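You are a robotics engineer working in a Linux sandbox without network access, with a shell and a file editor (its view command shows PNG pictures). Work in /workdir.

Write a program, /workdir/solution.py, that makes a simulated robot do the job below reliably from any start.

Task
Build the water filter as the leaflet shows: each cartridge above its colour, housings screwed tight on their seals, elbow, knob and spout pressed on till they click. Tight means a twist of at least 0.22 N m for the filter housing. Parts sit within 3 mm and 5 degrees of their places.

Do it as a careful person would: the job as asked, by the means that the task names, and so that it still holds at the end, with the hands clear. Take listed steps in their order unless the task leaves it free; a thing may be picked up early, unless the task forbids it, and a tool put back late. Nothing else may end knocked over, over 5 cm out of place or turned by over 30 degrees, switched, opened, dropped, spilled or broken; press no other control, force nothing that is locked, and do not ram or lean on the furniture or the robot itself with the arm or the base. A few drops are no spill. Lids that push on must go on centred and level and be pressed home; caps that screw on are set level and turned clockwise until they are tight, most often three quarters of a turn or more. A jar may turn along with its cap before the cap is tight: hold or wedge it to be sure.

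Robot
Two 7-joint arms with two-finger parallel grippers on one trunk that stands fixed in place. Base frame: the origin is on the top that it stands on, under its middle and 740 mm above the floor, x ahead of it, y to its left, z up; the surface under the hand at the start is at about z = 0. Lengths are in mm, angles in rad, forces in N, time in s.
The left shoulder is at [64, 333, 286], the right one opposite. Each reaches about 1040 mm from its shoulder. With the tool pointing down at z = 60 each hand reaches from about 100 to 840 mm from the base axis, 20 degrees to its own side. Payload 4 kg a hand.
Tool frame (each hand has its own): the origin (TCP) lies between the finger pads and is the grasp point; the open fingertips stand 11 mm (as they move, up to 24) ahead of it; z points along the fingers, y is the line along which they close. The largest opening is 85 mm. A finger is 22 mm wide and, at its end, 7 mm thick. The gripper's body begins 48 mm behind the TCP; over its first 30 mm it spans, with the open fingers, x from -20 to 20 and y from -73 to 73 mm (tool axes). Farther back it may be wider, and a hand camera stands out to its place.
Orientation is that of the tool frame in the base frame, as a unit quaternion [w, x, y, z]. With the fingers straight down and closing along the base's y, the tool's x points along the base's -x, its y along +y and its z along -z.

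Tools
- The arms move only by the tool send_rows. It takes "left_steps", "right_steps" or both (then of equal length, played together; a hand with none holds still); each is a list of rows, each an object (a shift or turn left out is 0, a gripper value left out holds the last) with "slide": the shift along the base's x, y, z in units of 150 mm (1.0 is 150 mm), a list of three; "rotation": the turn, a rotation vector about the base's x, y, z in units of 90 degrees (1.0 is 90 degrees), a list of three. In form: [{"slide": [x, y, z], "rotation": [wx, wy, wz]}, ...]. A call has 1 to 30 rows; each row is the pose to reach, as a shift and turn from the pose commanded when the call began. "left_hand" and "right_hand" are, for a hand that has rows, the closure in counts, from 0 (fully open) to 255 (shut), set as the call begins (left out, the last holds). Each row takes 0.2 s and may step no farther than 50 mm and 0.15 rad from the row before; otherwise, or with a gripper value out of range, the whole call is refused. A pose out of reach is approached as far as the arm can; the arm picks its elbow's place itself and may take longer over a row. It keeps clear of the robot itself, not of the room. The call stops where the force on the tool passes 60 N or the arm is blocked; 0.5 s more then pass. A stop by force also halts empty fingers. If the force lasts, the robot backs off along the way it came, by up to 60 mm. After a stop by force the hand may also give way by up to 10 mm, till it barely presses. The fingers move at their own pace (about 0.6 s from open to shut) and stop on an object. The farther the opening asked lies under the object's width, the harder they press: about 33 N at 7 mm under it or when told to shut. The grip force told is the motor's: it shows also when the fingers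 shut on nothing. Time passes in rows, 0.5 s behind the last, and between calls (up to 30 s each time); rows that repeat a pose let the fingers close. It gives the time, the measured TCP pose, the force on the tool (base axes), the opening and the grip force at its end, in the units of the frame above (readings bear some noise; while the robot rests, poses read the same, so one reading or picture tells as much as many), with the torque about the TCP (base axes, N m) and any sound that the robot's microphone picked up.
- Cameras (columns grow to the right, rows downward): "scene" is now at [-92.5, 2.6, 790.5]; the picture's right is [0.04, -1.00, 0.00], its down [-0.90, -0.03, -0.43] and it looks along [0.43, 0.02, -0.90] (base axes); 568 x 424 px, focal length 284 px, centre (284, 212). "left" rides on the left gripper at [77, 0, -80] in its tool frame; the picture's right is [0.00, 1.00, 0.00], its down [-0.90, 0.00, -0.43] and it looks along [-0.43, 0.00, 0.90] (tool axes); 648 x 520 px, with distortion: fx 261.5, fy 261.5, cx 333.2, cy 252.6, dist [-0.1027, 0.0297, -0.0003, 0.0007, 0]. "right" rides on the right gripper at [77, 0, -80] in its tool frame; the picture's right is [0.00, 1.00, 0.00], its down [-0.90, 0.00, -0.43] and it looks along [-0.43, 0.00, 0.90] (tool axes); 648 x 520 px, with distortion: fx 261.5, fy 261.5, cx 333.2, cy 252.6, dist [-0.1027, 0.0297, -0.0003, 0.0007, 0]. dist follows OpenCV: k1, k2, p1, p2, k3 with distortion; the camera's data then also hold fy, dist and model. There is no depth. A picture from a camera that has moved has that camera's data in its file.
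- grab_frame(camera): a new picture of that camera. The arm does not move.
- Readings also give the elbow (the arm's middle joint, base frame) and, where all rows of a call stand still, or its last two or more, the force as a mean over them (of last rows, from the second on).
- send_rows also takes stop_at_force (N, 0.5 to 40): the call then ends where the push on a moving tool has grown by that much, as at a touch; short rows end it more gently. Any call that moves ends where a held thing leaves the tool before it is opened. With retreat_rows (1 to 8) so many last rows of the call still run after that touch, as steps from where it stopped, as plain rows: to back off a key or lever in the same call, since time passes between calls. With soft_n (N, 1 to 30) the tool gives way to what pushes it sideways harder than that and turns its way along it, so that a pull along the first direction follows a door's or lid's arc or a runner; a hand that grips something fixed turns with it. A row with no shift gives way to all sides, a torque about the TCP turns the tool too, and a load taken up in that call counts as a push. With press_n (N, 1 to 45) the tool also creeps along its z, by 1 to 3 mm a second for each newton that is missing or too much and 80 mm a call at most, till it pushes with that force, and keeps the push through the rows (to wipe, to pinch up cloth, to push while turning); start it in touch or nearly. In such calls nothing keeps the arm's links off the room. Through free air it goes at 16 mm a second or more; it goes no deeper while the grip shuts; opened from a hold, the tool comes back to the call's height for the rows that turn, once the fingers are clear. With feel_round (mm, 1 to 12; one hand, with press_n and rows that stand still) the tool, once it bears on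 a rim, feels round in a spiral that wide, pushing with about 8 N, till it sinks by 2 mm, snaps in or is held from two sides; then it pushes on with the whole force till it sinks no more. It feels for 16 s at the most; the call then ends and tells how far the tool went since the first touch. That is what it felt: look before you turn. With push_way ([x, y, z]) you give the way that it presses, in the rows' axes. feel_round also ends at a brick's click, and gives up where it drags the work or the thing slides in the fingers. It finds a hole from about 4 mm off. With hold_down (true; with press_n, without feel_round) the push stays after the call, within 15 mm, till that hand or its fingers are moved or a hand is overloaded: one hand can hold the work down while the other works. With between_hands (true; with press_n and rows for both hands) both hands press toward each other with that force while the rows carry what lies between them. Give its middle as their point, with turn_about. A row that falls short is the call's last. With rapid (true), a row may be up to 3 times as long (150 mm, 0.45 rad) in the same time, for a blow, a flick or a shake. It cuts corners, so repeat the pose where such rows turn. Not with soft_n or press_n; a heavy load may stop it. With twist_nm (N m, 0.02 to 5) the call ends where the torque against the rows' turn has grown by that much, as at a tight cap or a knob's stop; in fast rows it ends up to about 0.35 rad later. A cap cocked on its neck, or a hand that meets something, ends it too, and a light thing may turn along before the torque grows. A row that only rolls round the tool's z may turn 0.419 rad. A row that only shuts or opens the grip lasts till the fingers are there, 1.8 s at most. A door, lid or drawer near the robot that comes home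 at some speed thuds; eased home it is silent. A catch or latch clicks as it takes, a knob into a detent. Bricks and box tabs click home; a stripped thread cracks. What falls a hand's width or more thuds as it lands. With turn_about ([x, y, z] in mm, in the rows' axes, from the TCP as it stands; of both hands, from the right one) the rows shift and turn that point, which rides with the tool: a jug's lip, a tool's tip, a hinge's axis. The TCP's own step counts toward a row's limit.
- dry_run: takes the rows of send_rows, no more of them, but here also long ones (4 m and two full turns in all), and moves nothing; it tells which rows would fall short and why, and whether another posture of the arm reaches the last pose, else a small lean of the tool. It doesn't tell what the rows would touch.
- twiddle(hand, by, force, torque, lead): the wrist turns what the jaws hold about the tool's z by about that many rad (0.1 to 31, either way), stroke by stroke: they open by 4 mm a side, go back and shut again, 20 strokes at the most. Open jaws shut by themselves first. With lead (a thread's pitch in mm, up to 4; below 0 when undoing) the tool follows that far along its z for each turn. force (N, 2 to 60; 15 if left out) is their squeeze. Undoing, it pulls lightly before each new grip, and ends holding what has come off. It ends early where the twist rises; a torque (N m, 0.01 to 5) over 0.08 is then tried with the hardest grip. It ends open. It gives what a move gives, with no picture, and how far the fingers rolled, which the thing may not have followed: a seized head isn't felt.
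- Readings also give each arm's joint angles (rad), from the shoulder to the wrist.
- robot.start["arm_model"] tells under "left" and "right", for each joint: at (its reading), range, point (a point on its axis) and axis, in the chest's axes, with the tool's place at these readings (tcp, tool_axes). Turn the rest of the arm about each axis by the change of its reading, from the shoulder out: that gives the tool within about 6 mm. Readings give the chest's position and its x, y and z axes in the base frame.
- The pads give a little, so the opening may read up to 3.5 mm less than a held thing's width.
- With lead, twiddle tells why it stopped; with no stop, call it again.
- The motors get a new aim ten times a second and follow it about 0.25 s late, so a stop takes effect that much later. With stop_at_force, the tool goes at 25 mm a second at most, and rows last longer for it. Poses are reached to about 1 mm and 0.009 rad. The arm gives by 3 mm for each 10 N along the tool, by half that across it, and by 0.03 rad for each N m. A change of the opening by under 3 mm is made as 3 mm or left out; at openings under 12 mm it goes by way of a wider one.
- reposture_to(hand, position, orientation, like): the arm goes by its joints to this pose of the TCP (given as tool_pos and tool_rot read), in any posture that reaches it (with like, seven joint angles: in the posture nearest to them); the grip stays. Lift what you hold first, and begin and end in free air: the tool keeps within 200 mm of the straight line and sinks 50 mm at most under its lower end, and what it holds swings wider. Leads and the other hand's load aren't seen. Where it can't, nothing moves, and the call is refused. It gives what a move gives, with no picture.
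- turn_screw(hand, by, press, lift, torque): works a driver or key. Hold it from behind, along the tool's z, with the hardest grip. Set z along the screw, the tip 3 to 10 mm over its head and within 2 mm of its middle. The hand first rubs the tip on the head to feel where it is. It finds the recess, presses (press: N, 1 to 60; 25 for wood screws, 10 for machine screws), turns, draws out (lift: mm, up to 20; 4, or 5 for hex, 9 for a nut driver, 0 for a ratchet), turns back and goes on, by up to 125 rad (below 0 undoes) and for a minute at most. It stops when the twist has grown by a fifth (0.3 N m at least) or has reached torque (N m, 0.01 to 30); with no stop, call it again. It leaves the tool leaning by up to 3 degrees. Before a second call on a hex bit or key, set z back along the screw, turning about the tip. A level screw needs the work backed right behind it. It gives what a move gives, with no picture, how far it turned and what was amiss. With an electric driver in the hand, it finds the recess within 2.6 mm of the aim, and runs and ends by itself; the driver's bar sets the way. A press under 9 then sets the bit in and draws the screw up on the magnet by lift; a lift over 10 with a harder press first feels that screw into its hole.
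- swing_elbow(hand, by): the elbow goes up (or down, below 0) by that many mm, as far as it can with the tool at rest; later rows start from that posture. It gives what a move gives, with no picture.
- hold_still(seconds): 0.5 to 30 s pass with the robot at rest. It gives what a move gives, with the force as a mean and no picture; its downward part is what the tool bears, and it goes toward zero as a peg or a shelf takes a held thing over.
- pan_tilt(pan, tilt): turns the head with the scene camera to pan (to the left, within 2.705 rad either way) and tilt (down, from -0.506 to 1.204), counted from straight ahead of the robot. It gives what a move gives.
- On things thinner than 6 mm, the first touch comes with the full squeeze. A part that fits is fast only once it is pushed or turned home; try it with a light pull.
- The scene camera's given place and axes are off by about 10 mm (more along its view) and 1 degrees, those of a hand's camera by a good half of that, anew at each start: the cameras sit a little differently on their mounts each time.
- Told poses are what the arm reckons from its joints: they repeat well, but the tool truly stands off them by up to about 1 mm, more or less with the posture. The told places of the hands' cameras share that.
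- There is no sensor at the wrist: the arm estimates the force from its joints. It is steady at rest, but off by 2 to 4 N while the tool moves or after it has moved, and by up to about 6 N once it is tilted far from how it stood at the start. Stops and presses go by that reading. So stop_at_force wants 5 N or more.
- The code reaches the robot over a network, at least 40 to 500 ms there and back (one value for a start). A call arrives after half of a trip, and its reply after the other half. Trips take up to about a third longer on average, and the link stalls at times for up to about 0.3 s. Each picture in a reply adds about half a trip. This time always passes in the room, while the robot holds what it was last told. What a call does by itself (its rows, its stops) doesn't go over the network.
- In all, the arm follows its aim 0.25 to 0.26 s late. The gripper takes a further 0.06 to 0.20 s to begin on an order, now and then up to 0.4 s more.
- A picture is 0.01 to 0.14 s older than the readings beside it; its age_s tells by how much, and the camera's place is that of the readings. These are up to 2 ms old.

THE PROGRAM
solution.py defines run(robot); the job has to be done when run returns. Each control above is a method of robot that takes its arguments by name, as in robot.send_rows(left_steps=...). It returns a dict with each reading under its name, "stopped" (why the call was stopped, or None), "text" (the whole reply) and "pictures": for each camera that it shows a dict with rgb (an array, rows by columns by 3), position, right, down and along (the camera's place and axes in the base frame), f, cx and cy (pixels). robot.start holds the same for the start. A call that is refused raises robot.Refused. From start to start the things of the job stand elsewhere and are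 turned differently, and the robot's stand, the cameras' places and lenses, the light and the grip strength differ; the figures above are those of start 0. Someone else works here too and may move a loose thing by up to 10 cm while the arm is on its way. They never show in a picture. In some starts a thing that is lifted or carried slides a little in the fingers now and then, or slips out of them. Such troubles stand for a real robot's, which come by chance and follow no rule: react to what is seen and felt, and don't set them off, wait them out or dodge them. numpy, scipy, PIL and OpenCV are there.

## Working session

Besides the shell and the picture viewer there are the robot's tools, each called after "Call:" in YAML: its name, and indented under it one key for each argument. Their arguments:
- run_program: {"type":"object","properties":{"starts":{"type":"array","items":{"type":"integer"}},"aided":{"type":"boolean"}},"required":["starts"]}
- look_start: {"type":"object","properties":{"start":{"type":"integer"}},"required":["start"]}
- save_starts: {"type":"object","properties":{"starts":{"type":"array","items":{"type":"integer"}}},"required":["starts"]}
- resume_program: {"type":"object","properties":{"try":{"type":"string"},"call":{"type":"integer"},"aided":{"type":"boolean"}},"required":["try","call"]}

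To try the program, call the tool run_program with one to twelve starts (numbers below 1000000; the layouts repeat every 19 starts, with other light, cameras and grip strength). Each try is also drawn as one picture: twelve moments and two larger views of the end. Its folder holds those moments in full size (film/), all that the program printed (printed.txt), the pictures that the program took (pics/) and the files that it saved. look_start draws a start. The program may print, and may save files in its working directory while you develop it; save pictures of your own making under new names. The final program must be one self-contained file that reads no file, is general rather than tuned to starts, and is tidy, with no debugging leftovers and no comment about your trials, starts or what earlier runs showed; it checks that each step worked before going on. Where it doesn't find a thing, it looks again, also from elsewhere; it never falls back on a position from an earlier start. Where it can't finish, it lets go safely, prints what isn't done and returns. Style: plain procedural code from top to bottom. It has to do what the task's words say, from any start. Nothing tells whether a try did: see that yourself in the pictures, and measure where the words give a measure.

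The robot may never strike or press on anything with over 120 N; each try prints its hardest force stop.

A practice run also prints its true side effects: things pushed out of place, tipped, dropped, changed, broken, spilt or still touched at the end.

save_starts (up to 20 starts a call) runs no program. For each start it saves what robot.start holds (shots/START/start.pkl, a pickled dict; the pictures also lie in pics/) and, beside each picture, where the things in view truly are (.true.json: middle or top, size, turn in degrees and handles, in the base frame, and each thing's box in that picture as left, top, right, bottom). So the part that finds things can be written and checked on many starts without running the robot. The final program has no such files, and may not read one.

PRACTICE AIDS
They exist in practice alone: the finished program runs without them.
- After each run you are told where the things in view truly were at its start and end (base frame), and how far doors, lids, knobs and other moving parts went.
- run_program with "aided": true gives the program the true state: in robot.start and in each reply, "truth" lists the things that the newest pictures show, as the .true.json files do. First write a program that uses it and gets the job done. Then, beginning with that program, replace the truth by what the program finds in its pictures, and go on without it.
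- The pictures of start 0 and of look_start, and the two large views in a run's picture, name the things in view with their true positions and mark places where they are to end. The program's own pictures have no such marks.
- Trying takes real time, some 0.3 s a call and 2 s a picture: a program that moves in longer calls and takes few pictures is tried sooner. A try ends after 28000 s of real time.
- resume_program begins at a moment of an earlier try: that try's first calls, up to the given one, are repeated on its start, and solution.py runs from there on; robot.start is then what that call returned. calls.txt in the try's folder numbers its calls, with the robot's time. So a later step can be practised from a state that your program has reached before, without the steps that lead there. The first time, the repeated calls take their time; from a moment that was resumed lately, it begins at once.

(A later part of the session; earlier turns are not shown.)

```bash
cd /workdir/dev; grep -v "confirm filter\|confirm seal b\|held \|guess" ../runs/054_start12/dbg.txt | cut -c1-190 | head -42
```

```text
   0 p000 1616.5 picks 0 odd 0 elbow 0.00 at 429.5,357.3,8.8 tilt 90.3 yaw 7.7 | err -0.5,0.3,0.8 true tilt 90 yaw 8.0
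   0 p000 1616.5 shove left [  0.26 150.     0.  ] 14 elbow 0.00 at 429.5,357.3,8.8 tilt 90.3 yaw 7.7 | err -0.5,0.3,0.8 true tilt 90 yaw 8.0
  33 p033 1701.8 confirm spout 0.63 at 447.5,41.8,8.8 tilt 93.9 yaw 95.0 | err -0.5,-1.2,-0.2 true tilt 94 yaw 21.0
  33 p033 1701.8 taken 1.67 False elbow 0.95 at 428.6,501.0,8.7 tilt 90.7 yaw 0.2 | err -0.4,0.0,0.7 true tilt 90 yaw 0.0
  33 p033 1701.8 refound elbow 0.00 at 428.6,501.0,8.7 tilt 90.7 yaw 0.2 | err -0.4,0.0,0.7 true tilt 90 yaw 0.0
  33 p033 1701.8 move elbow left (2, 45, 0, 270) open 58.5 last False cost 13.2
  43 p043 1727.5 confirm elbow 0.92 at 428.6,500.3,8.9 tilt 90.5 yaw -0.2 | err -0.4,-0.7,0.9 true tilt 90 yaw 0.0
  45 p045 1729.8 confirm elbow 0.87 at 428.8,501.0,9.0 tilt 90.5 yaw -0.2 | err -0.2,0.0,1.0 true tilt 90 yaw 0.0
  47 p045 1733.9   send_rows left {'left_hand': 255} p [429.3, 479.9, 26.3] F [-1.0, -1.2, 2.6] w 35.2   
  48 p048 1733.9 confirm elbow 0.82 at 429.0,500.7,9.2 tilt 90.6 yaw 1.3 | err -0.0,-1.3,0.2 true tilt 90 yaw 1.0
  48 p048 1733.9 looks elbow 0.00 at 429.0,500.6,10.1 tilt 90.6 yaw 1.3 | err 0.0,-1.4,1.1 true tilt 90 yaw 1.0
  73 p073 1770.3 confirm elbow 1.00 at 224.1,103.5,32.0 tilt 0.0 yaw -144.0 | err 0.1,0.5,1.0 true tilt 0 yaw -55.0
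  73 p073 1770.3 move elbow left (0, 0, 0, 270) open 58.5 last True cost 1.7
  80 p080 1780.3 confirm elbow 0.95 at 224.0,103.4,32.1 tilt 0.0 yaw -144.4 | err -0.0,0.4,1.1 true tilt 0 yaw -55.0
  82 p082 1782.5 confirm elbow 0.95 at 223.7,103.5,32.1 tilt 0.0 yaw -144.4 | err -0.3,0.5,1.1 true tilt 0 yaw -55.0
  84 p082 1786.0   send_rows left {'left_hand': 255} p [223.7, 103.2, 54.9] F [-0.8, -0.4, 1.3] w 34.5   
  85 p085 1786.0 confirm elbow 0.82 at 223.0,103.6,31.6 tilt 0.3 yaw -144.6 | err -1.0,0.6,0.6 true tilt 0 yaw -55.0
  85 p085 1786.0 looks elbow 0.00 at 223.8,102.6,33.2 tilt 0.4 yaw -144.6 | err -0.2,-0.4,2.2 true tilt 0 yaw -55.0
 101 p101 1809.1 SLID elbow 0.88 at 354.8,401.2,92.8 tilt 0.3 yaw -180.0 | err -0.2,0.2,0.8 true tilt 1 yaw -90.0
 108 p104 1821.0   send_rows left {'press_n': 16} p [355.5, 404.8, 81.4] F [-4.7, 0.0, 16.2] w 34.7 snap  
 140 p140 1869.6 turn elbow 0.79 at 354.9,403.3,57.5 tilt 0.0 yaw -179.9 | err -1.1,0.3,0.5 true tilt 0 yaw -90.0
 141 p141 1869.6 seated elbow 0.00 at 355.3,403.9,57.0 tilt 0.0 yaw 179.7 | err -0.7,0.9,0.0 true tilt 0 yaw -90.0
 141 p141 1869.6 move spout left (0, 75, 180, 270) open 47.0 last False cost 13.0
 149 p149 1904.5 confirm spout 0.58 at 446.6,46.1,8.7 tilt 95.1 yaw 95.4 | err -1.4,3.1,-0.3 true tilt 94 yaw 21.0
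 151 p151 1907.0 confirm spout 0.56 at 447.1,46.5,8.6 tilt 96.5 yaw 95.6 | err -0.9,3.5,-0.4 true tilt 94 yaw 21.0
 153 p151 1910.7   send_rows left {'left_hand': 255} p [417.4, 21.1, 30.1] F [-0.9, -0.2, 1.8] w 22.8   
 154 p154 1910.7 confirm spout 0.82 at 448.3,46.8,8.6 tilt 95.4 yaw 96.5 | err -0.7,0.8,-0.4 true tilt 93 yaw 66.0
 154 p154 1910.7 looks spout 0.00 at 448.3,46.8,8.6 tilt 95.4 yaw 96.5 | err -0.7,0.8,-0.4 true tilt 93 yaw 66.0
 156 p156 1913.7 SLID spout 0.65 at 448.3,47.4,58.6 tilt 95.8 yaw 96.6 | err -0.7,0.4,-0.4 true tilt 93 yaw 66.0
 163 p163 1928.5 SLID spout 0.59 at 358.1,30.2,16.6 tilt 94.2 yaw 134.7 | err 0.1,0.2,-0.4 true tilt 91 yaw 125.0
 169 p169 1941.4 confirm spout 0.63 at 358.6,30.7,8.9 tilt 95.4 yaw 134.4 | err -0.4,0.7,-0.1 true tilt 95 yaw 56.0
 169 p169 1941.4 move spout left (0, 45, 0, 270) open 47.0 last True cost 5.1
 182 p182 1965.0 confirm spout 0.61 at 359.1,31.4,8.7 tilt 95.1 yaw 134.0 | err 0.1,1.4,-0.3 true tilt 95 yaw 56.0
 184 p184 1967.4 confirm spout 0.51 at 357.4,31.8,8.6 tilt 94.2 yaw 135.4 | err -1.6,1.8,-0.4 true tilt 95 yaw 56.0
 186 p184 1971.0   send_rows left {'left_hand': 255} p [353.8, -3.1, 25.7] F [-1.1, 1.4, 1.9] w 23.2   
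 187 p187 1971.0 confirm spout 0.81 at 358.2,32.1,9.1 tilt 92.5 yaw 134.7 | err 0.2,0.1,0.1 true tilt 95 yaw 45.0
 187 p187 1971.0 looks spout 0.00 at 358.0,32.0,8.0 tilt 92.5 yaw 134.7 | err 0.0,-0.0,-1.0 true tilt 95 yaw 45.0
 189 p189 1973.9 SLID spout 0.84 at 358.5,32.9,58.6 tilt 92.6 yaw 134.6 | err 0.5,0.9,1.6 true tilt 97 yaw 43.0
 206 p203 2002.8   send_rows left {'stop_at_force': 8} p [387.3, 101.9, 85.8] F [-0.6, -0.7, 2.8] w 22.8  stopped in row 7 (left hand): the force on the tool changed by as much as was asked;
 207 p203 2005.1   send_rows left {'press_n': 6} p [387.5, 102.0, 85.9] F [-1.0, 1.1, 5.9] w 22.8   
 209 p203 2011.7   send_rows left {'press_n': 16} p [387.1, 102.1, 73.6] F [-2.2, -1.4, 14.9] w 22.8   
 210 p203 2013.9   send_rows left {'press_n': 22} p [387.0, 101.6, 73.0] F [-2.9, -2.6, 21.7] w 22.8 snap  
```

```bash
cd /workdir; ls dev dev/src; cat dev/mk.sh; wc -l dev/src/*
```

```text
dev:
a1.py
a2.py
a3.py
a4.py
a5.py
a6.py
aid.py
b1.py
b2.py
ba1.py
c1.py
c10.py
c11.py
c12.py
c13.py
c14.py
c15.py
c16.py
c17.py
c2.py
c20.py
c21.py
c22.py
c23.py
c24.py
c3.py
c4.py
c5.py
c6.py
c7.py
c8.py
c9.py
dbg.py
e1.py
e2.py
e3.py
e4.py
e5.py
e6.py
e7.py
ed.py
f0.py
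f1.py
f2.py
f3.py
finds
fing.pkl
fing.py
g1.py
g2.py
g3.py
k0.py
lib0.py
mk.sh
mont.py
o1.txt
o2.txt
resume.py
s1.py
s2.py
s3.py
sf.py
sf2.pkl
sf3.pkl
sf3.py
src
src_025
src_041
src_045
src_047
src_048
src_050b
src_052
survey_only.py
t1.py
t2.py
t3.py
tum.py
v0.py
worlds
wrap.py
x1.py
x2.py
x3.py
x4.py
x5.py

dev/src:
10_shapes.py
20_arms.py
30_pictures.py
32_fit.py
34_find.py
36_survey.py
40_plan.py
50_job.py
#!/bin/bash
# mk.sh -> dev build with notes;  mk.sh final -> clean build;  mk.sh X -> dev build + dev/X.py
cd /workdir
if [ "$1" = final ]; then cat dev/src/*.py | grep -v '  #dev$' > solution.py; else cat dev/src/*.py dev/dbg.py > solution.py; [ -n "$1" ] && cat dev/$1.py >> solution.py; fi
python -c "import ast;ast.parse(open('solution.py').read())"
   178 dev/src/10_shapes.py
   411 dev/src/20_arms.py
    98 dev/src/30_pictures.py
   216 dev/src/32_fit.py
   333 dev/src/34_find.py
   233 dev/src/36_survey.py
   300 dev/src/40_plan.py
   540 dev/src/50_job.py
  2309 total
```

```bash
cd /workdir/dev; ./mk.sh; cp -r src src_055; cat src/50_job.py
```

```text
# ---------------------------------------------------------------- handling parts

DOWN = [0, 0, -1]
ENTRY = {"seal": 8, "cartridge": 16, "housing": 6, "knob": 12, "elbow": 14, "spout": 14}  # a part meets its place this high


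def refind(hand, thing):
    """Measures a part from where the hand is; gives up the approach if it or a neighbour has been moved."""
    view = look(hand)
    moved = [other for other in S.things if other.kind in TAKES and other.pose is not None and other.seat is None
             and other is not thing and seems_gone(other, view)]
    before = middle_of(thing.kind, thing.pose)
    if not confirm(thing, [view], least=0.3 if thing.kind == "cartridge" else 0.42):  # a cartridge's caps show faintly
        moved.append(thing)
    ray = unit(before - eye(view)[:3, 3])
    along = (middle_of(thing.kind, thing.pose) - before) @ ray
    if ray[2] > -0.67 and abs(along) < 5:  # a low view tells little of how far off the part is
        thing.pose = shift(*-along * ray) @ thing.pose
    for other in moved:
        lose(other)
    if moved:
        raise Setback(f"the {moved[0].name} is not where it was")


def pick_up(thing, pick):
    hand, grip = pick.hand, pick.grip
    S.hand = hand
    set_width(hand, pick.opening)
    travel(hand, pick.joints, back(thing.pose @ pick.hold, 50))
    for distance in (25, 0):
        refind(hand, thing)
        tool = back(thing.pose @ pick.hold, distance)
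        if glide(hand, tool, 6, stop_at_force=25)["stopped"] and np.linalg.norm(tool_pose(hand)[:3, 3] - tool[:3, 3]) > 3:
            lose(thing)
            raise Setback(f"the hand met something on its way to the {thing.name}")
    if thing.kind == "seal" and abs(pick.hold[2, 1]) < 0.1:  # the fingertips go down till they just touch what the seal lies on
        glide(hand, back(tool, -2), 1)
        send(hand, [(max(tool_pose(hand)[2, 3] - back(tool, -2)[2, 3], 0) * UP, np.zeros(3))])
    set_width(hand, 0)
    if abs(width_of(hand) - grip.width - 1) > 4:
        set_width(hand, pick.opening)
        lose(thing)
        raise Setback(f"the {thing.name} was not gripped as meant")
    view, tool = look(hand), tool_pose(hand)
    thing.pose, thing.width = tool @ inverse(pick.hold), width_of(hand)
    if thing.kind != "seal":  # a seal centres itself between the pads
        confirm(thing, [view], 1)
    thing.in_hand = thing.looks = inverse(tool) @ thing.pose
    thing.pose, thing.fallen, thing.taken_at, S.held[hand], S.clicked = None, False, tool, thing, False
    if thing.kind != "seal":
        thing.looks = fit_held(hand, view, thing.in_hand)[0]
    note("looks", thing, tool @ thing.looks, 0)  #dev
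    glide(hand, shift(z=50) @ tool, 8)


def fit_held(hand, view, start, slip=(0, 0, 0), swing=0.5):
    """Fits the held part's pose in the tool's frame, from a start that has slipped between the pads: along x and z,
    and about y. Also gives the share of its outline that fits, less a toll for how far it has slipped."""
    thing, tool = S.held[hand], tool_pose(hand)
    pinch = shift(z=tip_reach(thing.width) - 8)
    slipped = pinch @ shift(slip[0], 0, slip[1]) @ turn("y", slip[2]) @ inverse(pinch) @ start
    pose, share = fit([view], thing, tool @ slipped, [1, 0.3, 1, 0.3, swing, 0.3], (6, 4, 3, 2, 2), tool @ pinch)
    change = inverse(tool @ pinch) @ pose @ inverse(thing.looks) @ pinch
    toll = min(0.01 * np.linalg.norm(change[:3, 3]), 0.08) + min(0.02 * angle_between(change[:3, 2], UP), 0.14)
    return inverse(tool) @ pose, share - toll


def measure_seal(hand, view):
    """Looks how a held seal has swung about the place where it is pinched."""
    seal, tool = S.held[hand], tool_pose(hand)
    pinch = tool @ shift(z=tip_reach(7) - 2.5)
    fits = [fit([view], seal, pinch @ turn("x", swing) @ inverse(pinch) @ tool @ seal.looks, [0.3, 0.3, 0.4, 6, 3, 2],
                (6, 4, 3, 2, 2), pinch) for swing in (0, -8, 8)]
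    pose, share = best_of(fits)
    note("held prior", seal, tool @ seal.looks, 0)  #dev
    note("held fit", seal, pose, share)  #dev
    if share > 0.6:
        seal.in_hand, view.held = inverse(tool) @ pose, [(seal, pose)]


def measure_held(hand, view):
    """Looks whether the part has slid or swung between the fingers since it was gripped, and allows for that."""
    thing, tool = S.held[hand], tool_pose(hand)
    if thing.kind == "seal":
        return measure_seal(hand, view)
    unmoved = fit([view], thing, tool @ thing.looks, np.full(6, 0.01), (2,))[1]
    fits = [fit_held(hand, view, thing.looks)]
    for reach, enough in ((6, 0.8), (24, 0.5)):
        if max(unmoved, best_of(fits)[1]) < enough:
            slides = range(-reach, reach + 1, 6)
            fits += [fit_held(hand, view, thing.looks, (x, z, 0)) for x, z in product(slides, slides) if 0 < np.hypot(x, z) < reach + 4]
            fits += [fit_held(hand, view, start, (0, 0, angle), 2)
                     for start in (thing.looks, best_of(fits)[0]) for angle in (0, -7, 7, -14, 14, -22, 22)]
    looks, share = best_of(fits)
    note(f"held {len(fits)} prior", thing, tool @ thing.in_hand, unmoved)  #dev
    if share > max(unmoved + 0.08, 0.3):
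        thing.in_hand, thing.looks = looks @ inverse(thing.looks) @ thing.in_hand, looks
        view.held = [(thing, tool @ looks)]
        note("SLID", thing, tool @ thing.in_hand, share)  #dev


def carry(hand, targets, costs, support, tries=2):
    """Takes the held part over the best of the targets, lines it up just above it, and gives that target."""
    thing = S.held[hand]
    measure_held(hand, look(hand))
    put = choose_put(hand, thing, thing.in_hand, thing.width, targets, costs)
    if not put:
        raise Setback(f"the {thing.name} cannot be put down as it is held")
    target = put.target
    travel(hand, put.joints, shift(z=RISE[thing.kind]) @ target @ inverse(thing.in_hand))
    if support is None and thing.kind not in ROUND and target[2, 2] > 0.9:
        support = S.board
    low = ENTRY[thing.kind] * (support is not None) + 4
    for height in (low + 4, low):
        view = look(hand)
        measure_held(hand, view)
        if support:
            before = support.pose
            seen = confirm(support, [view], 0.7, 0.3)
            if not seen and not (tries and relocate(support)):
                raise Setback(f"the {support.name} is not where it was")
            target = support.pose @ inverse(before) @ target
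            if not seen:
                return carry(hand, [target], np.zeros(1), support, tries - 1)
        tool = target @ inverse(thing.in_hand)
        glide(hand, shift(z=max(tool_pose(hand)[2, 3] - tool[2, 3], height)) @ tool)
        glide(hand, shift(z=height) @ tool, 8)
    return target, support


def height_over(hand, target):
    return (tool_pose(hand) @ S.held[hand].in_hand)[2, 3] - target[2, 3]


def press(hand, force, **options):
    send(hand, stand_still(8), press_n=force, push_way=DOWN, **options)


def lower(hand, target, into_hole):
    """Sets the held part down, feeling for the hole if it meets a rim."""
    thing = S.held[hand]
    glide(hand, shift(z=-1) @ target @ inverse(thing.in_hand), 1.5, stop_at_force=8)
    if height_over(hand, target) > 1.5 and not S.clicked:
        press(hand, 6)
    if into_hole and height_over(hand, target) > ENTRY[thing.kind] / 2 and not S.clicked:
        press(hand, 10, feel_round=5)
    if height_over(hand, target) > 8 and not S.clicked:
        measure_held(hand, look(hand))
        if height_over(hand, target) > 8:
            raise Setback(f"the {thing.name} does not go down into its place")


def let_go(hand, pose, spare=10):
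    thing, S.held[hand] = S.held[hand], None
    thing.pose = pose
    set_width(hand, thing.width + spare)


def draw_back(hand):
    glide(hand, back(tool_pose(hand), 50), 10)


def set_aside(hand, targets, costs):
    """Leaves the held part at one of these resting places."""
    thing = S.held[hand]
    target, support = carry(hand, targets, costs, None)
    try:
        lower(hand, target, support is not None)
    except Setback:
        S.furniture.append(rod(target[:3, 3] * [1, 1, 0], target[:3, 3] + 10 * UP, 25))  # something unseen stands there
        raise
    let_go(hand, shift(z=-target[2, 3]) @ target if thing.kind == "seal" else target)
    draw_back(hand)
    refind(hand, thing)


def shove_clear(thing):
    """Shoves a part that is hemmed in out into the open. It then has to be found anew."""
    shove = plan_shove(thing)
    if not shove:
        raise Setback(f"no grip found for the {thing.name}")
    note(f"shove {shove.hand} {shove.slide} {shove.opening}", thing, thing.pose, 0)  #dev
    hand = S.hand = shove.hand
    set_width(hand, shove.opening)
    travel(hand, shove.joints, back(shove.tool, 50))
    if not glide(hand, shove.tool, 6, stop_at_force=15)["stopped"]:
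        glide(hand, shift(*shove.slide) @ shove.tool, 6, stop_at_force=15)
        glide(hand, shift(*-4 * unit(shove.slide)) @ tool_pose(hand))
        thing.pose = shift(*tool_pose(hand)[:2, 3] - shove.tool[:2, 3]) @ thing.pose
    draw_back(hand)
    lose(thing)


def get_clear():
    """After a setback: takes the working hand out of what it was in, and sets down what it holds."""
    hand = S.hand
    thing, tool = S.held[hand], tool_pose(hand)
    if thing:
        if tool[2, 3] < 250:
            glide(hand, shift(z=RISE[thing.kind]) @ tool, 8)
        set_aside(hand, *resting_places(thing, thing.taken_at @ thing.in_hand))
    elif tool[2, 3] < 200:
        draw_back(hand)


def give_up():
    """Leaves the hands empty; a part that finds no resting place is set down on what is under it."""
    try:
        get_clear()
    except Setback:
        hand = S.hand
        if S.held[hand]:
            glide(hand, shift(z=-tool_pose(hand)[2, 3]) @ tool_pose(hand), 5, stop_at_force=8)
            let_go(hand, None)
        draw_back(hand)


# ---------------------------------------------------------------- seating parts

def seal_as_it_lies(hand, seal):
    """How a seal is seen round its neck, flat on the deck or hung askew on the rim, and the share of its outline that fits."""
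    view = look(hand)
    confirm(S.base, [view], 1)
    fits = [fit([view], seal, seal.pose, [0.7, 0.7, 0.3, 0.3, 0.3, 0.1], (4, 3, 2, 2))]
    for angle, (out, up, tilt) in product(range(0, 360, 45), ((0, 10, 14), (-3, 13.5, 24))):
        hung = seal.pose @ turn("z", angle) @ shift(out, 0, up) @ turn("y", -tilt) @ shift(z=-2.7)
        fits.append(fit([view], seal, hung, [1, 1, 2, 6, 6, 0.1], (4, 3, 2, 2)))
    note(f"flat {fits[0][1]:.2f}", seal, *best_of(fits))  #dev
    return best_of(fits)


def pat(hand, seal, angle):
    """Presses a seal's high side, which lies in that direction, down to the rim, then outward and on down the neck."""
    ways = list(product((0, 180), (0, -15, 15)))
    tools = [shift(*seal.pose[:3, 3] + 45 * UP) @ turn("z", angle + 90 + flip) @ turn("y", 180 - tilt) @ shift(z=-tip_reach(38))
             for flip, tilt in ways]
    set_width(hand, 38)
    if go_to_one_of(hand, tools, [abs(tilt) / 3 for _, tilt in ways], 5):
        above = tool_pose(hand)
        glide(hand, shift(z=-28) @ above, 2.5, stop_at_force=10)
        set_width(hand, 46)
        glide(hand, shift(z=-39) @ above, 2, stop_at_force=10)
        glide(hand, shift(z=25) @ above, 10)


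def seat_seal(hand, seal, target):
    """Hooks the seal's far side over the neck, draws it snug, levels it and lets it drop. If it hangs askew, pats it down."""
    level = hooked(target, seal.in_hand, 0, 0)
    near_side = (level @ seal.in_hand)[2, 3] + 2.5
    last_tilt = np.clip(1.35 * (near_side - NECK_TOP + 2.5), 0, 10)  # keeps the far side under the rim
    note(f"VAR lean {np.degrees(np.arcsin(abs(seal.looks[1, 2]))):.0f} near {near_side:.1f} tilt {last_tilt:.1f}")  #dev
    for tilt, beyond, height, step in ((14, 4.5, 8, 8), (14, 4.5, 0, 2), (14, -1.5, 0, 1), (last_tilt, -3, 0, 0.5)):
        glide(hand, shift(z=height) @ hooked(target, seal.in_hand, tilt, beyond), step)
    let_go(hand, shift(z=DECK - target[2, 3]) @ target, 7)
    seal.seat = inverse(S.base.pose) @ seal.pose
    glide(hand, shift(z=65) @ level, 8)
    for pats_left in range(4, -1, -1):
        pose, share = seal_as_it_lies(hand, seal)
        if share > 0.6 and middle_of("seal", pose)[2] < DECK + 7:
            return
        if share < 0.4 or not pats_left:
            break
        pat(hand, seal, heading(-pose[:3, 2]))
    lose(seal)
    raise Setback("the seal does not lie flat round its neck")


def seat_cartridge(hand, cartridge, target):
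    lower(hand, target, True)
    press(hand, 8)
    let_go(hand, target)
    draw_back(hand)


def roll(hand, angle, step):
    """Turns the tool about its own axis, by that many degrees."""
    spin, count = tool_pose(hand)[:3, 2] * np.radians(angle), int(abs(angle) / step) + 1
    send(hand, [(np.zeros(3), spin * k / count) for k in range(1, count + 1)])


def stroke(hand, end, way):
    """Screws down (1) or undoes (-1) by one stroke. A turn of the wrist also swings the elbow, so all strokes stay
    short of the tool's pose `end`. Gives the rad turned, and whether the twist rose to that of a tight housing."""
    first = end @ turn("z", -STROKE * (way > 0))
    set_width(hand, 66)
    roll(hand, heading((inverse(tool_pose(hand)) @ first)[:3, 0]), 15)
    reply = call("twiddle", hand=hand, by=way * float(np.radians(STROKE)), force=30, torque=0.35, lead=3 * way)
    return abs(reply["fingers rolled"]), "torque asked for" in str(reply["stopped"])


def seat_housing(hand, housing, target):
    """Sets the housing level on the thread and turns it clockwise till it is tight, which takes two turns.
    If it binds sooner, or never, it is undone again."""
    lower(hand, target, True)
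    let_go(hand, target)
    grips = [target @ grip.tool for grip in grips_of("housing")[0]]
    end = min(grips, key=lambda tool: angle_between(tool[:3, 0], tool_pose(hand)[:3, 0]))
    glide(hand, end)
    rolled = binds = 0
    while binds < 3 and rolled < 20:
        angle, tight = stroke(hand, end, 1)
        rolled, binds = rolled + angle, binds + (angle < 1 or tight)
        if tight and rolled > 11.5:
            housing.pose = shift(z=-6) @ target
            set_width(hand, 0)
            roll(hand, 11.5, 1.5)
            set_width(hand, 70)
            return draw_back(hand)
    for _ in range(int(min(rolled, 14) / np.radians(STROKE)) + 2):
        stroke(hand, end, -1)
    set_width(hand, 70)
    raise Setback("the housing does not come tight")


def press_till_click(hand, forces):
    for force in forces:
        if not S.clicked:
            press(hand, force)


def press_home(hand, part, target):
    """Presses a part home with the grip, and lets go; if the fingers slide first, presses with their tips on its shoulder."""
    press_till_click(hand, (16, 22, 28))
    tool = tool_pose(hand)
    let_go(hand, shift(z=-1) @ target)
    draw_back(hand)
    if not S.clicked:
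        if part.kind == "spout":
            tool = shift(z=38) @ target @ inverse(part.in_hand)
            glide(hand, back(tool, 50))
            glide(hand, tool, 8)
            set_width(hand, 13)
        else:
            top = target @ shift(z=points_of(part.kind)[:, 2].max())
            set_width(hand, 0)
            glide(hand, shift(*(top[:3, 3] - tool[:3, 3] - (tip_reach(0) + 4) * tool[:3, 2])) @ tool, 8)
        press_till_click(hand, (20, 30, 40))
        glide(hand, shift(z=6) @ tool_pose(hand), 3)
        set_width(hand, 35)
        draw_back(hand)
    if not S.clicked:
        raise Setback(f"the {part.name} did not click")


def turn_of(part):
    """By how many degrees a pressed-on part is seen to be turned from the way in which it should point."""
    views = look_round(*part.pose[:2, 3])
    confirm(S.base, views, 1.5)
    fits = [fit(views, part, part.pose @ turn("z", angle), [0.5, 0.5, 0.5, 0.3, 0.3, 10], (4, 3, 2, 2), part.pose)
            for angle in (0, -8, 8, -16, 16)]
    pose, share = best_of(fits)
    note("turn", part, pose, share)  #dev
    return heading((inverse(part.pose) @ pose)[:3, 0]) * (share > 0.45)


def seat_click(hand, part, target):
    """Presses a part on till it clicks. If it then points the wrong way, turns it about its stem and presses it home again."""
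    lower(hand, target, True)
    joints = joints_of(hand)
    press_home(hand, part, target)
    part.seat = inverse(S.base.pose) @ part.pose
    for _ in range(0 if part.kind in ROUND else 3):
        angle = turn_of(part)
        if abs(angle) < 3:
            break
        tool = part.pose @ turn("z", angle) @ inverse(part.in_hand)
        set_width(hand, part.width + 10)
        travel(hand, converge(hand, joints[None], back(tool, 50), 6)[0][0], back(tool, 50))
        glide(hand, tool, 6, stop_at_force=25)
        set_width(hand, 0)
        glide(hand, part.pose @ turn("z", -1.5 * np.sign(angle)) @ inverse(part.in_hand), 1)
        S.held[hand] = part
        press_home(hand, part, shift(z=1) @ part.pose)


SEATING = {"seal": seat_seal, "cartridge": seat_cartridge, "housing": seat_housing,
           "knob": seat_click, "elbow": seat_click, "spout": seat_click}


def check_seated(hand, part):
    """Looks whether the base has shifted and, for a part that was not felt to go fast, whether it sits in its place."""
    part.seat, views = inverse(S.base.pose) @ part.pose, [look(hand)]
    if not confirm(S.base, views, 1.5):
        relocate(S.base)
    note("seated", part, part.pose, 0)  #dev
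    if part.kind != "cartridge":
        return
    for again in (False, True):
        views = look_round(*part.pose[:2, 3]) if again else views
        pose, share = fit(views, part, part.pose, [1, 1, 1, 1.5, 1.5, 5], (6, 4, 3, 2, 2))
        if share > 0.35 and apart(part.kind, pose, part.pose) < 4:
            return
    lose(part)
    raise Setback(f"the {part.name} is not seen in its place")


def in_the_way(part, goal):
    """Whether a loose part lies where something is to be put."""
    balls = balls_of(part.kind)
    centres = place(part.pose, balls[:, :3]) - goal[:3, 3]
    return ((np.hypot(centres[:, 0], centres[:, 1]) - balls[:, 3] < 27) & (centres[:, 2] > -25)).any()


def fell_into_place(parts, place_on_base):
    """Whether one of these seals lies flat round the neck already."""
    seat = shift(*place_on_base[:2, 3], DECK)
    for part in parts:
        if part.kind == "seal" and apart("seal", part.pose, S.base.pose @ seat) < 4:
            part.seat, part.pose = seat, S.base.pose @ seat
            return True
    return False


def next_move(parts, goals):
    """The part, of some that are alike, that is easiest to take on to the goals, and its next move if it has one.

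    Other loose parts are moved first if they are in the way, would get walled in, or leave no room for a grip.
    """
    others = [other for other in S.things if other.kind in TAKES and other.pose is not None and other.seat is None
              and other not in parts]
    for other in others:
        walled_in = parts[0].kind == "cartridge" != other.kind and gets_walled_in(other)
        move = (walled_in or in_the_way(other, goals()[0])) and plan_clearing(other)
        if move:
            return other, move
    options, parts = [], [part for part in parts if in_the_way(part, goals()[0])] or parts
    for part in sorted(parts, key=lambda part: (part.pose[2, 2] < 0.9, distance_between(part, S.base))):
        if not any(move and move.last for _, move in options):
            options.append((part, plan_next_move(part, goals())))
    for other in sorted(others, key=lambda other: distance_between(other, parts[0])):
        if not any(move for _, move in options) and distance_between(other, parts[0]) < 130:
            options.append((other, plan_clearing(other)))
    options = [(part, move) for part, move in options if move]
    return min(options, key=lambda option: option[1].cost) if options else (parts[0], plan_clearing(parts[0]))


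def install(name, place_on_base):
    """Takes one of the loose parts of that name to a place on the base and seats it. Tells whether that worked."""
    parts = [part for part in S.things if part.name == name and part.seat is None]

    def goals():
        goal = S.base.pose @ place_on_base
        return turned_round(goal) if parts[0].kind in ROUND else [goal]

    setbacks, stuck = 0, False
    for _ in range(24):
        S.doubt = 1.5 * max(setbacks - 1, 0)
        try:
            if stuck:
                get_clear()
            stuck = False
            for part in S.things:
                if part.pose is None and (part in parts or part.last_seen is not None):
                    search(part)
            if any(part.seat is not None for part in parts) or fell_into_place(parts, place_on_base):
                return True
            part, move = next_move(parts, goals)
            if not move:
                shove_clear(part)
                continue
            hand = move.pick.hand
            note(f"move {part.name} {hand} {move.pick.grip.family} open {move.pick.opening} last {move.last} cost {move.cost:.1f}")  #dev
            pick_up(part, move.pick)
            if move.last:
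                SEATING[part.kind](hand, part, carry(hand, goals(), np.zeros(len(goals())), S.base)[0])
                check_seated(hand, part)
                return True
            set_aside(hand, move.targets, move.costs)
            parts = [part] if part in parts else parts
        except Setback as why:
            print(f"{name}: {why}")
            note(f"SETBACK {why}")  #dev
            for part in parts:
                if part.seat is not None and not S.clicked:
                    lose(part)
            setbacks, stuck = setbacks + 1, True
            if setbacks > 8:
                break
    return False


# ---------------------------------------------------------------- the job

THINGS = [("base", "filter base", ("white",)), ("board", "seal board", ("orange",)),
          *[("housing", "housing", ("blue", "bluish"))] * 3,
          *[("cartridge", f"{paint} cartridge", (paint,)) for paint in ("orange", "black", "white")],
          ("knob", "knob", ("red",)), ("elbow", "elbow", ("blue",)), *[("seal", "seal", ("black",))] * 3,
          ("spout", "spout", ("grey",))]


class Thing(Record):
    """A thing on the table. Its pose is None while it is held or lost; its seat is its pose on the base."""
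    pose = in_hand = looks = taken_at = width = seat = last_seen = None
    fallen = False


def begin(robot):
    S.robot, S.read, S.dice = robot, dict(robot.start), np.random.default_rng(0)
    S.arms = {hand: learn_arm(robot.start["arm_model"][hand], np.array(robot.start["chest position"])) for hand in HANDS}
    S.tints = {camera: [] for camera in ("scene", *HANDS)}
    S.mounts = {camera: np.zeros(6) for camera in S.tints}
    S.things = [Thing(kind=kind, name=name, paints=paints) for kind, name, paints in THINGS]
    S.base, S.board = S.things[:2]
    S.held, S.barred = dict.fromkeys(HANDS), {hand: [] for hand in HANDS}
    S.hand, S.clutter, S.doubt, S.clicked = "left", None, 0, False


def steps_of_job(colours):
    """The leaflet's steps: each part's name and where it is let down on the base."""
    return ([("seal", shift(0, y, NECK_TOP + 0.3)) for y in NECKS]
            + [(f"{colour} cartridge", shift(0, y, DECK)) for colour, y in zip(colours, NECKS)]
            + [("housing", shift(0, y, 45)) for y in NECKS]
            + [("knob", shift(*STEM, 39)), ("elbow", shift(*INLET, 37) @ turn("z", 180)),
               ("spout", shift(*OUTLET, 37) @ turn("z", 180))])


def run(robot):
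    begin(robot)
    for _ in range(3):
        try:
            find_base_from_head()
            survey()
            steps = steps_of_job(read_bars())
            break
        except Setback as why:
            print("Looking round:", why)
            note(f"SETBACK {why}")  #dev
    else:
        print("Not done: nothing is built")
        return
    while steps and install(*steps[0]):
        steps.pop(0)
    try:
        if steps:
            print("Not done:", ", ".join(name for name, _ in steps))
            give_up()
        for hand in HANDS:
            park(hand)
    except Setback as why:
        print("Could not draw back:", why)
```

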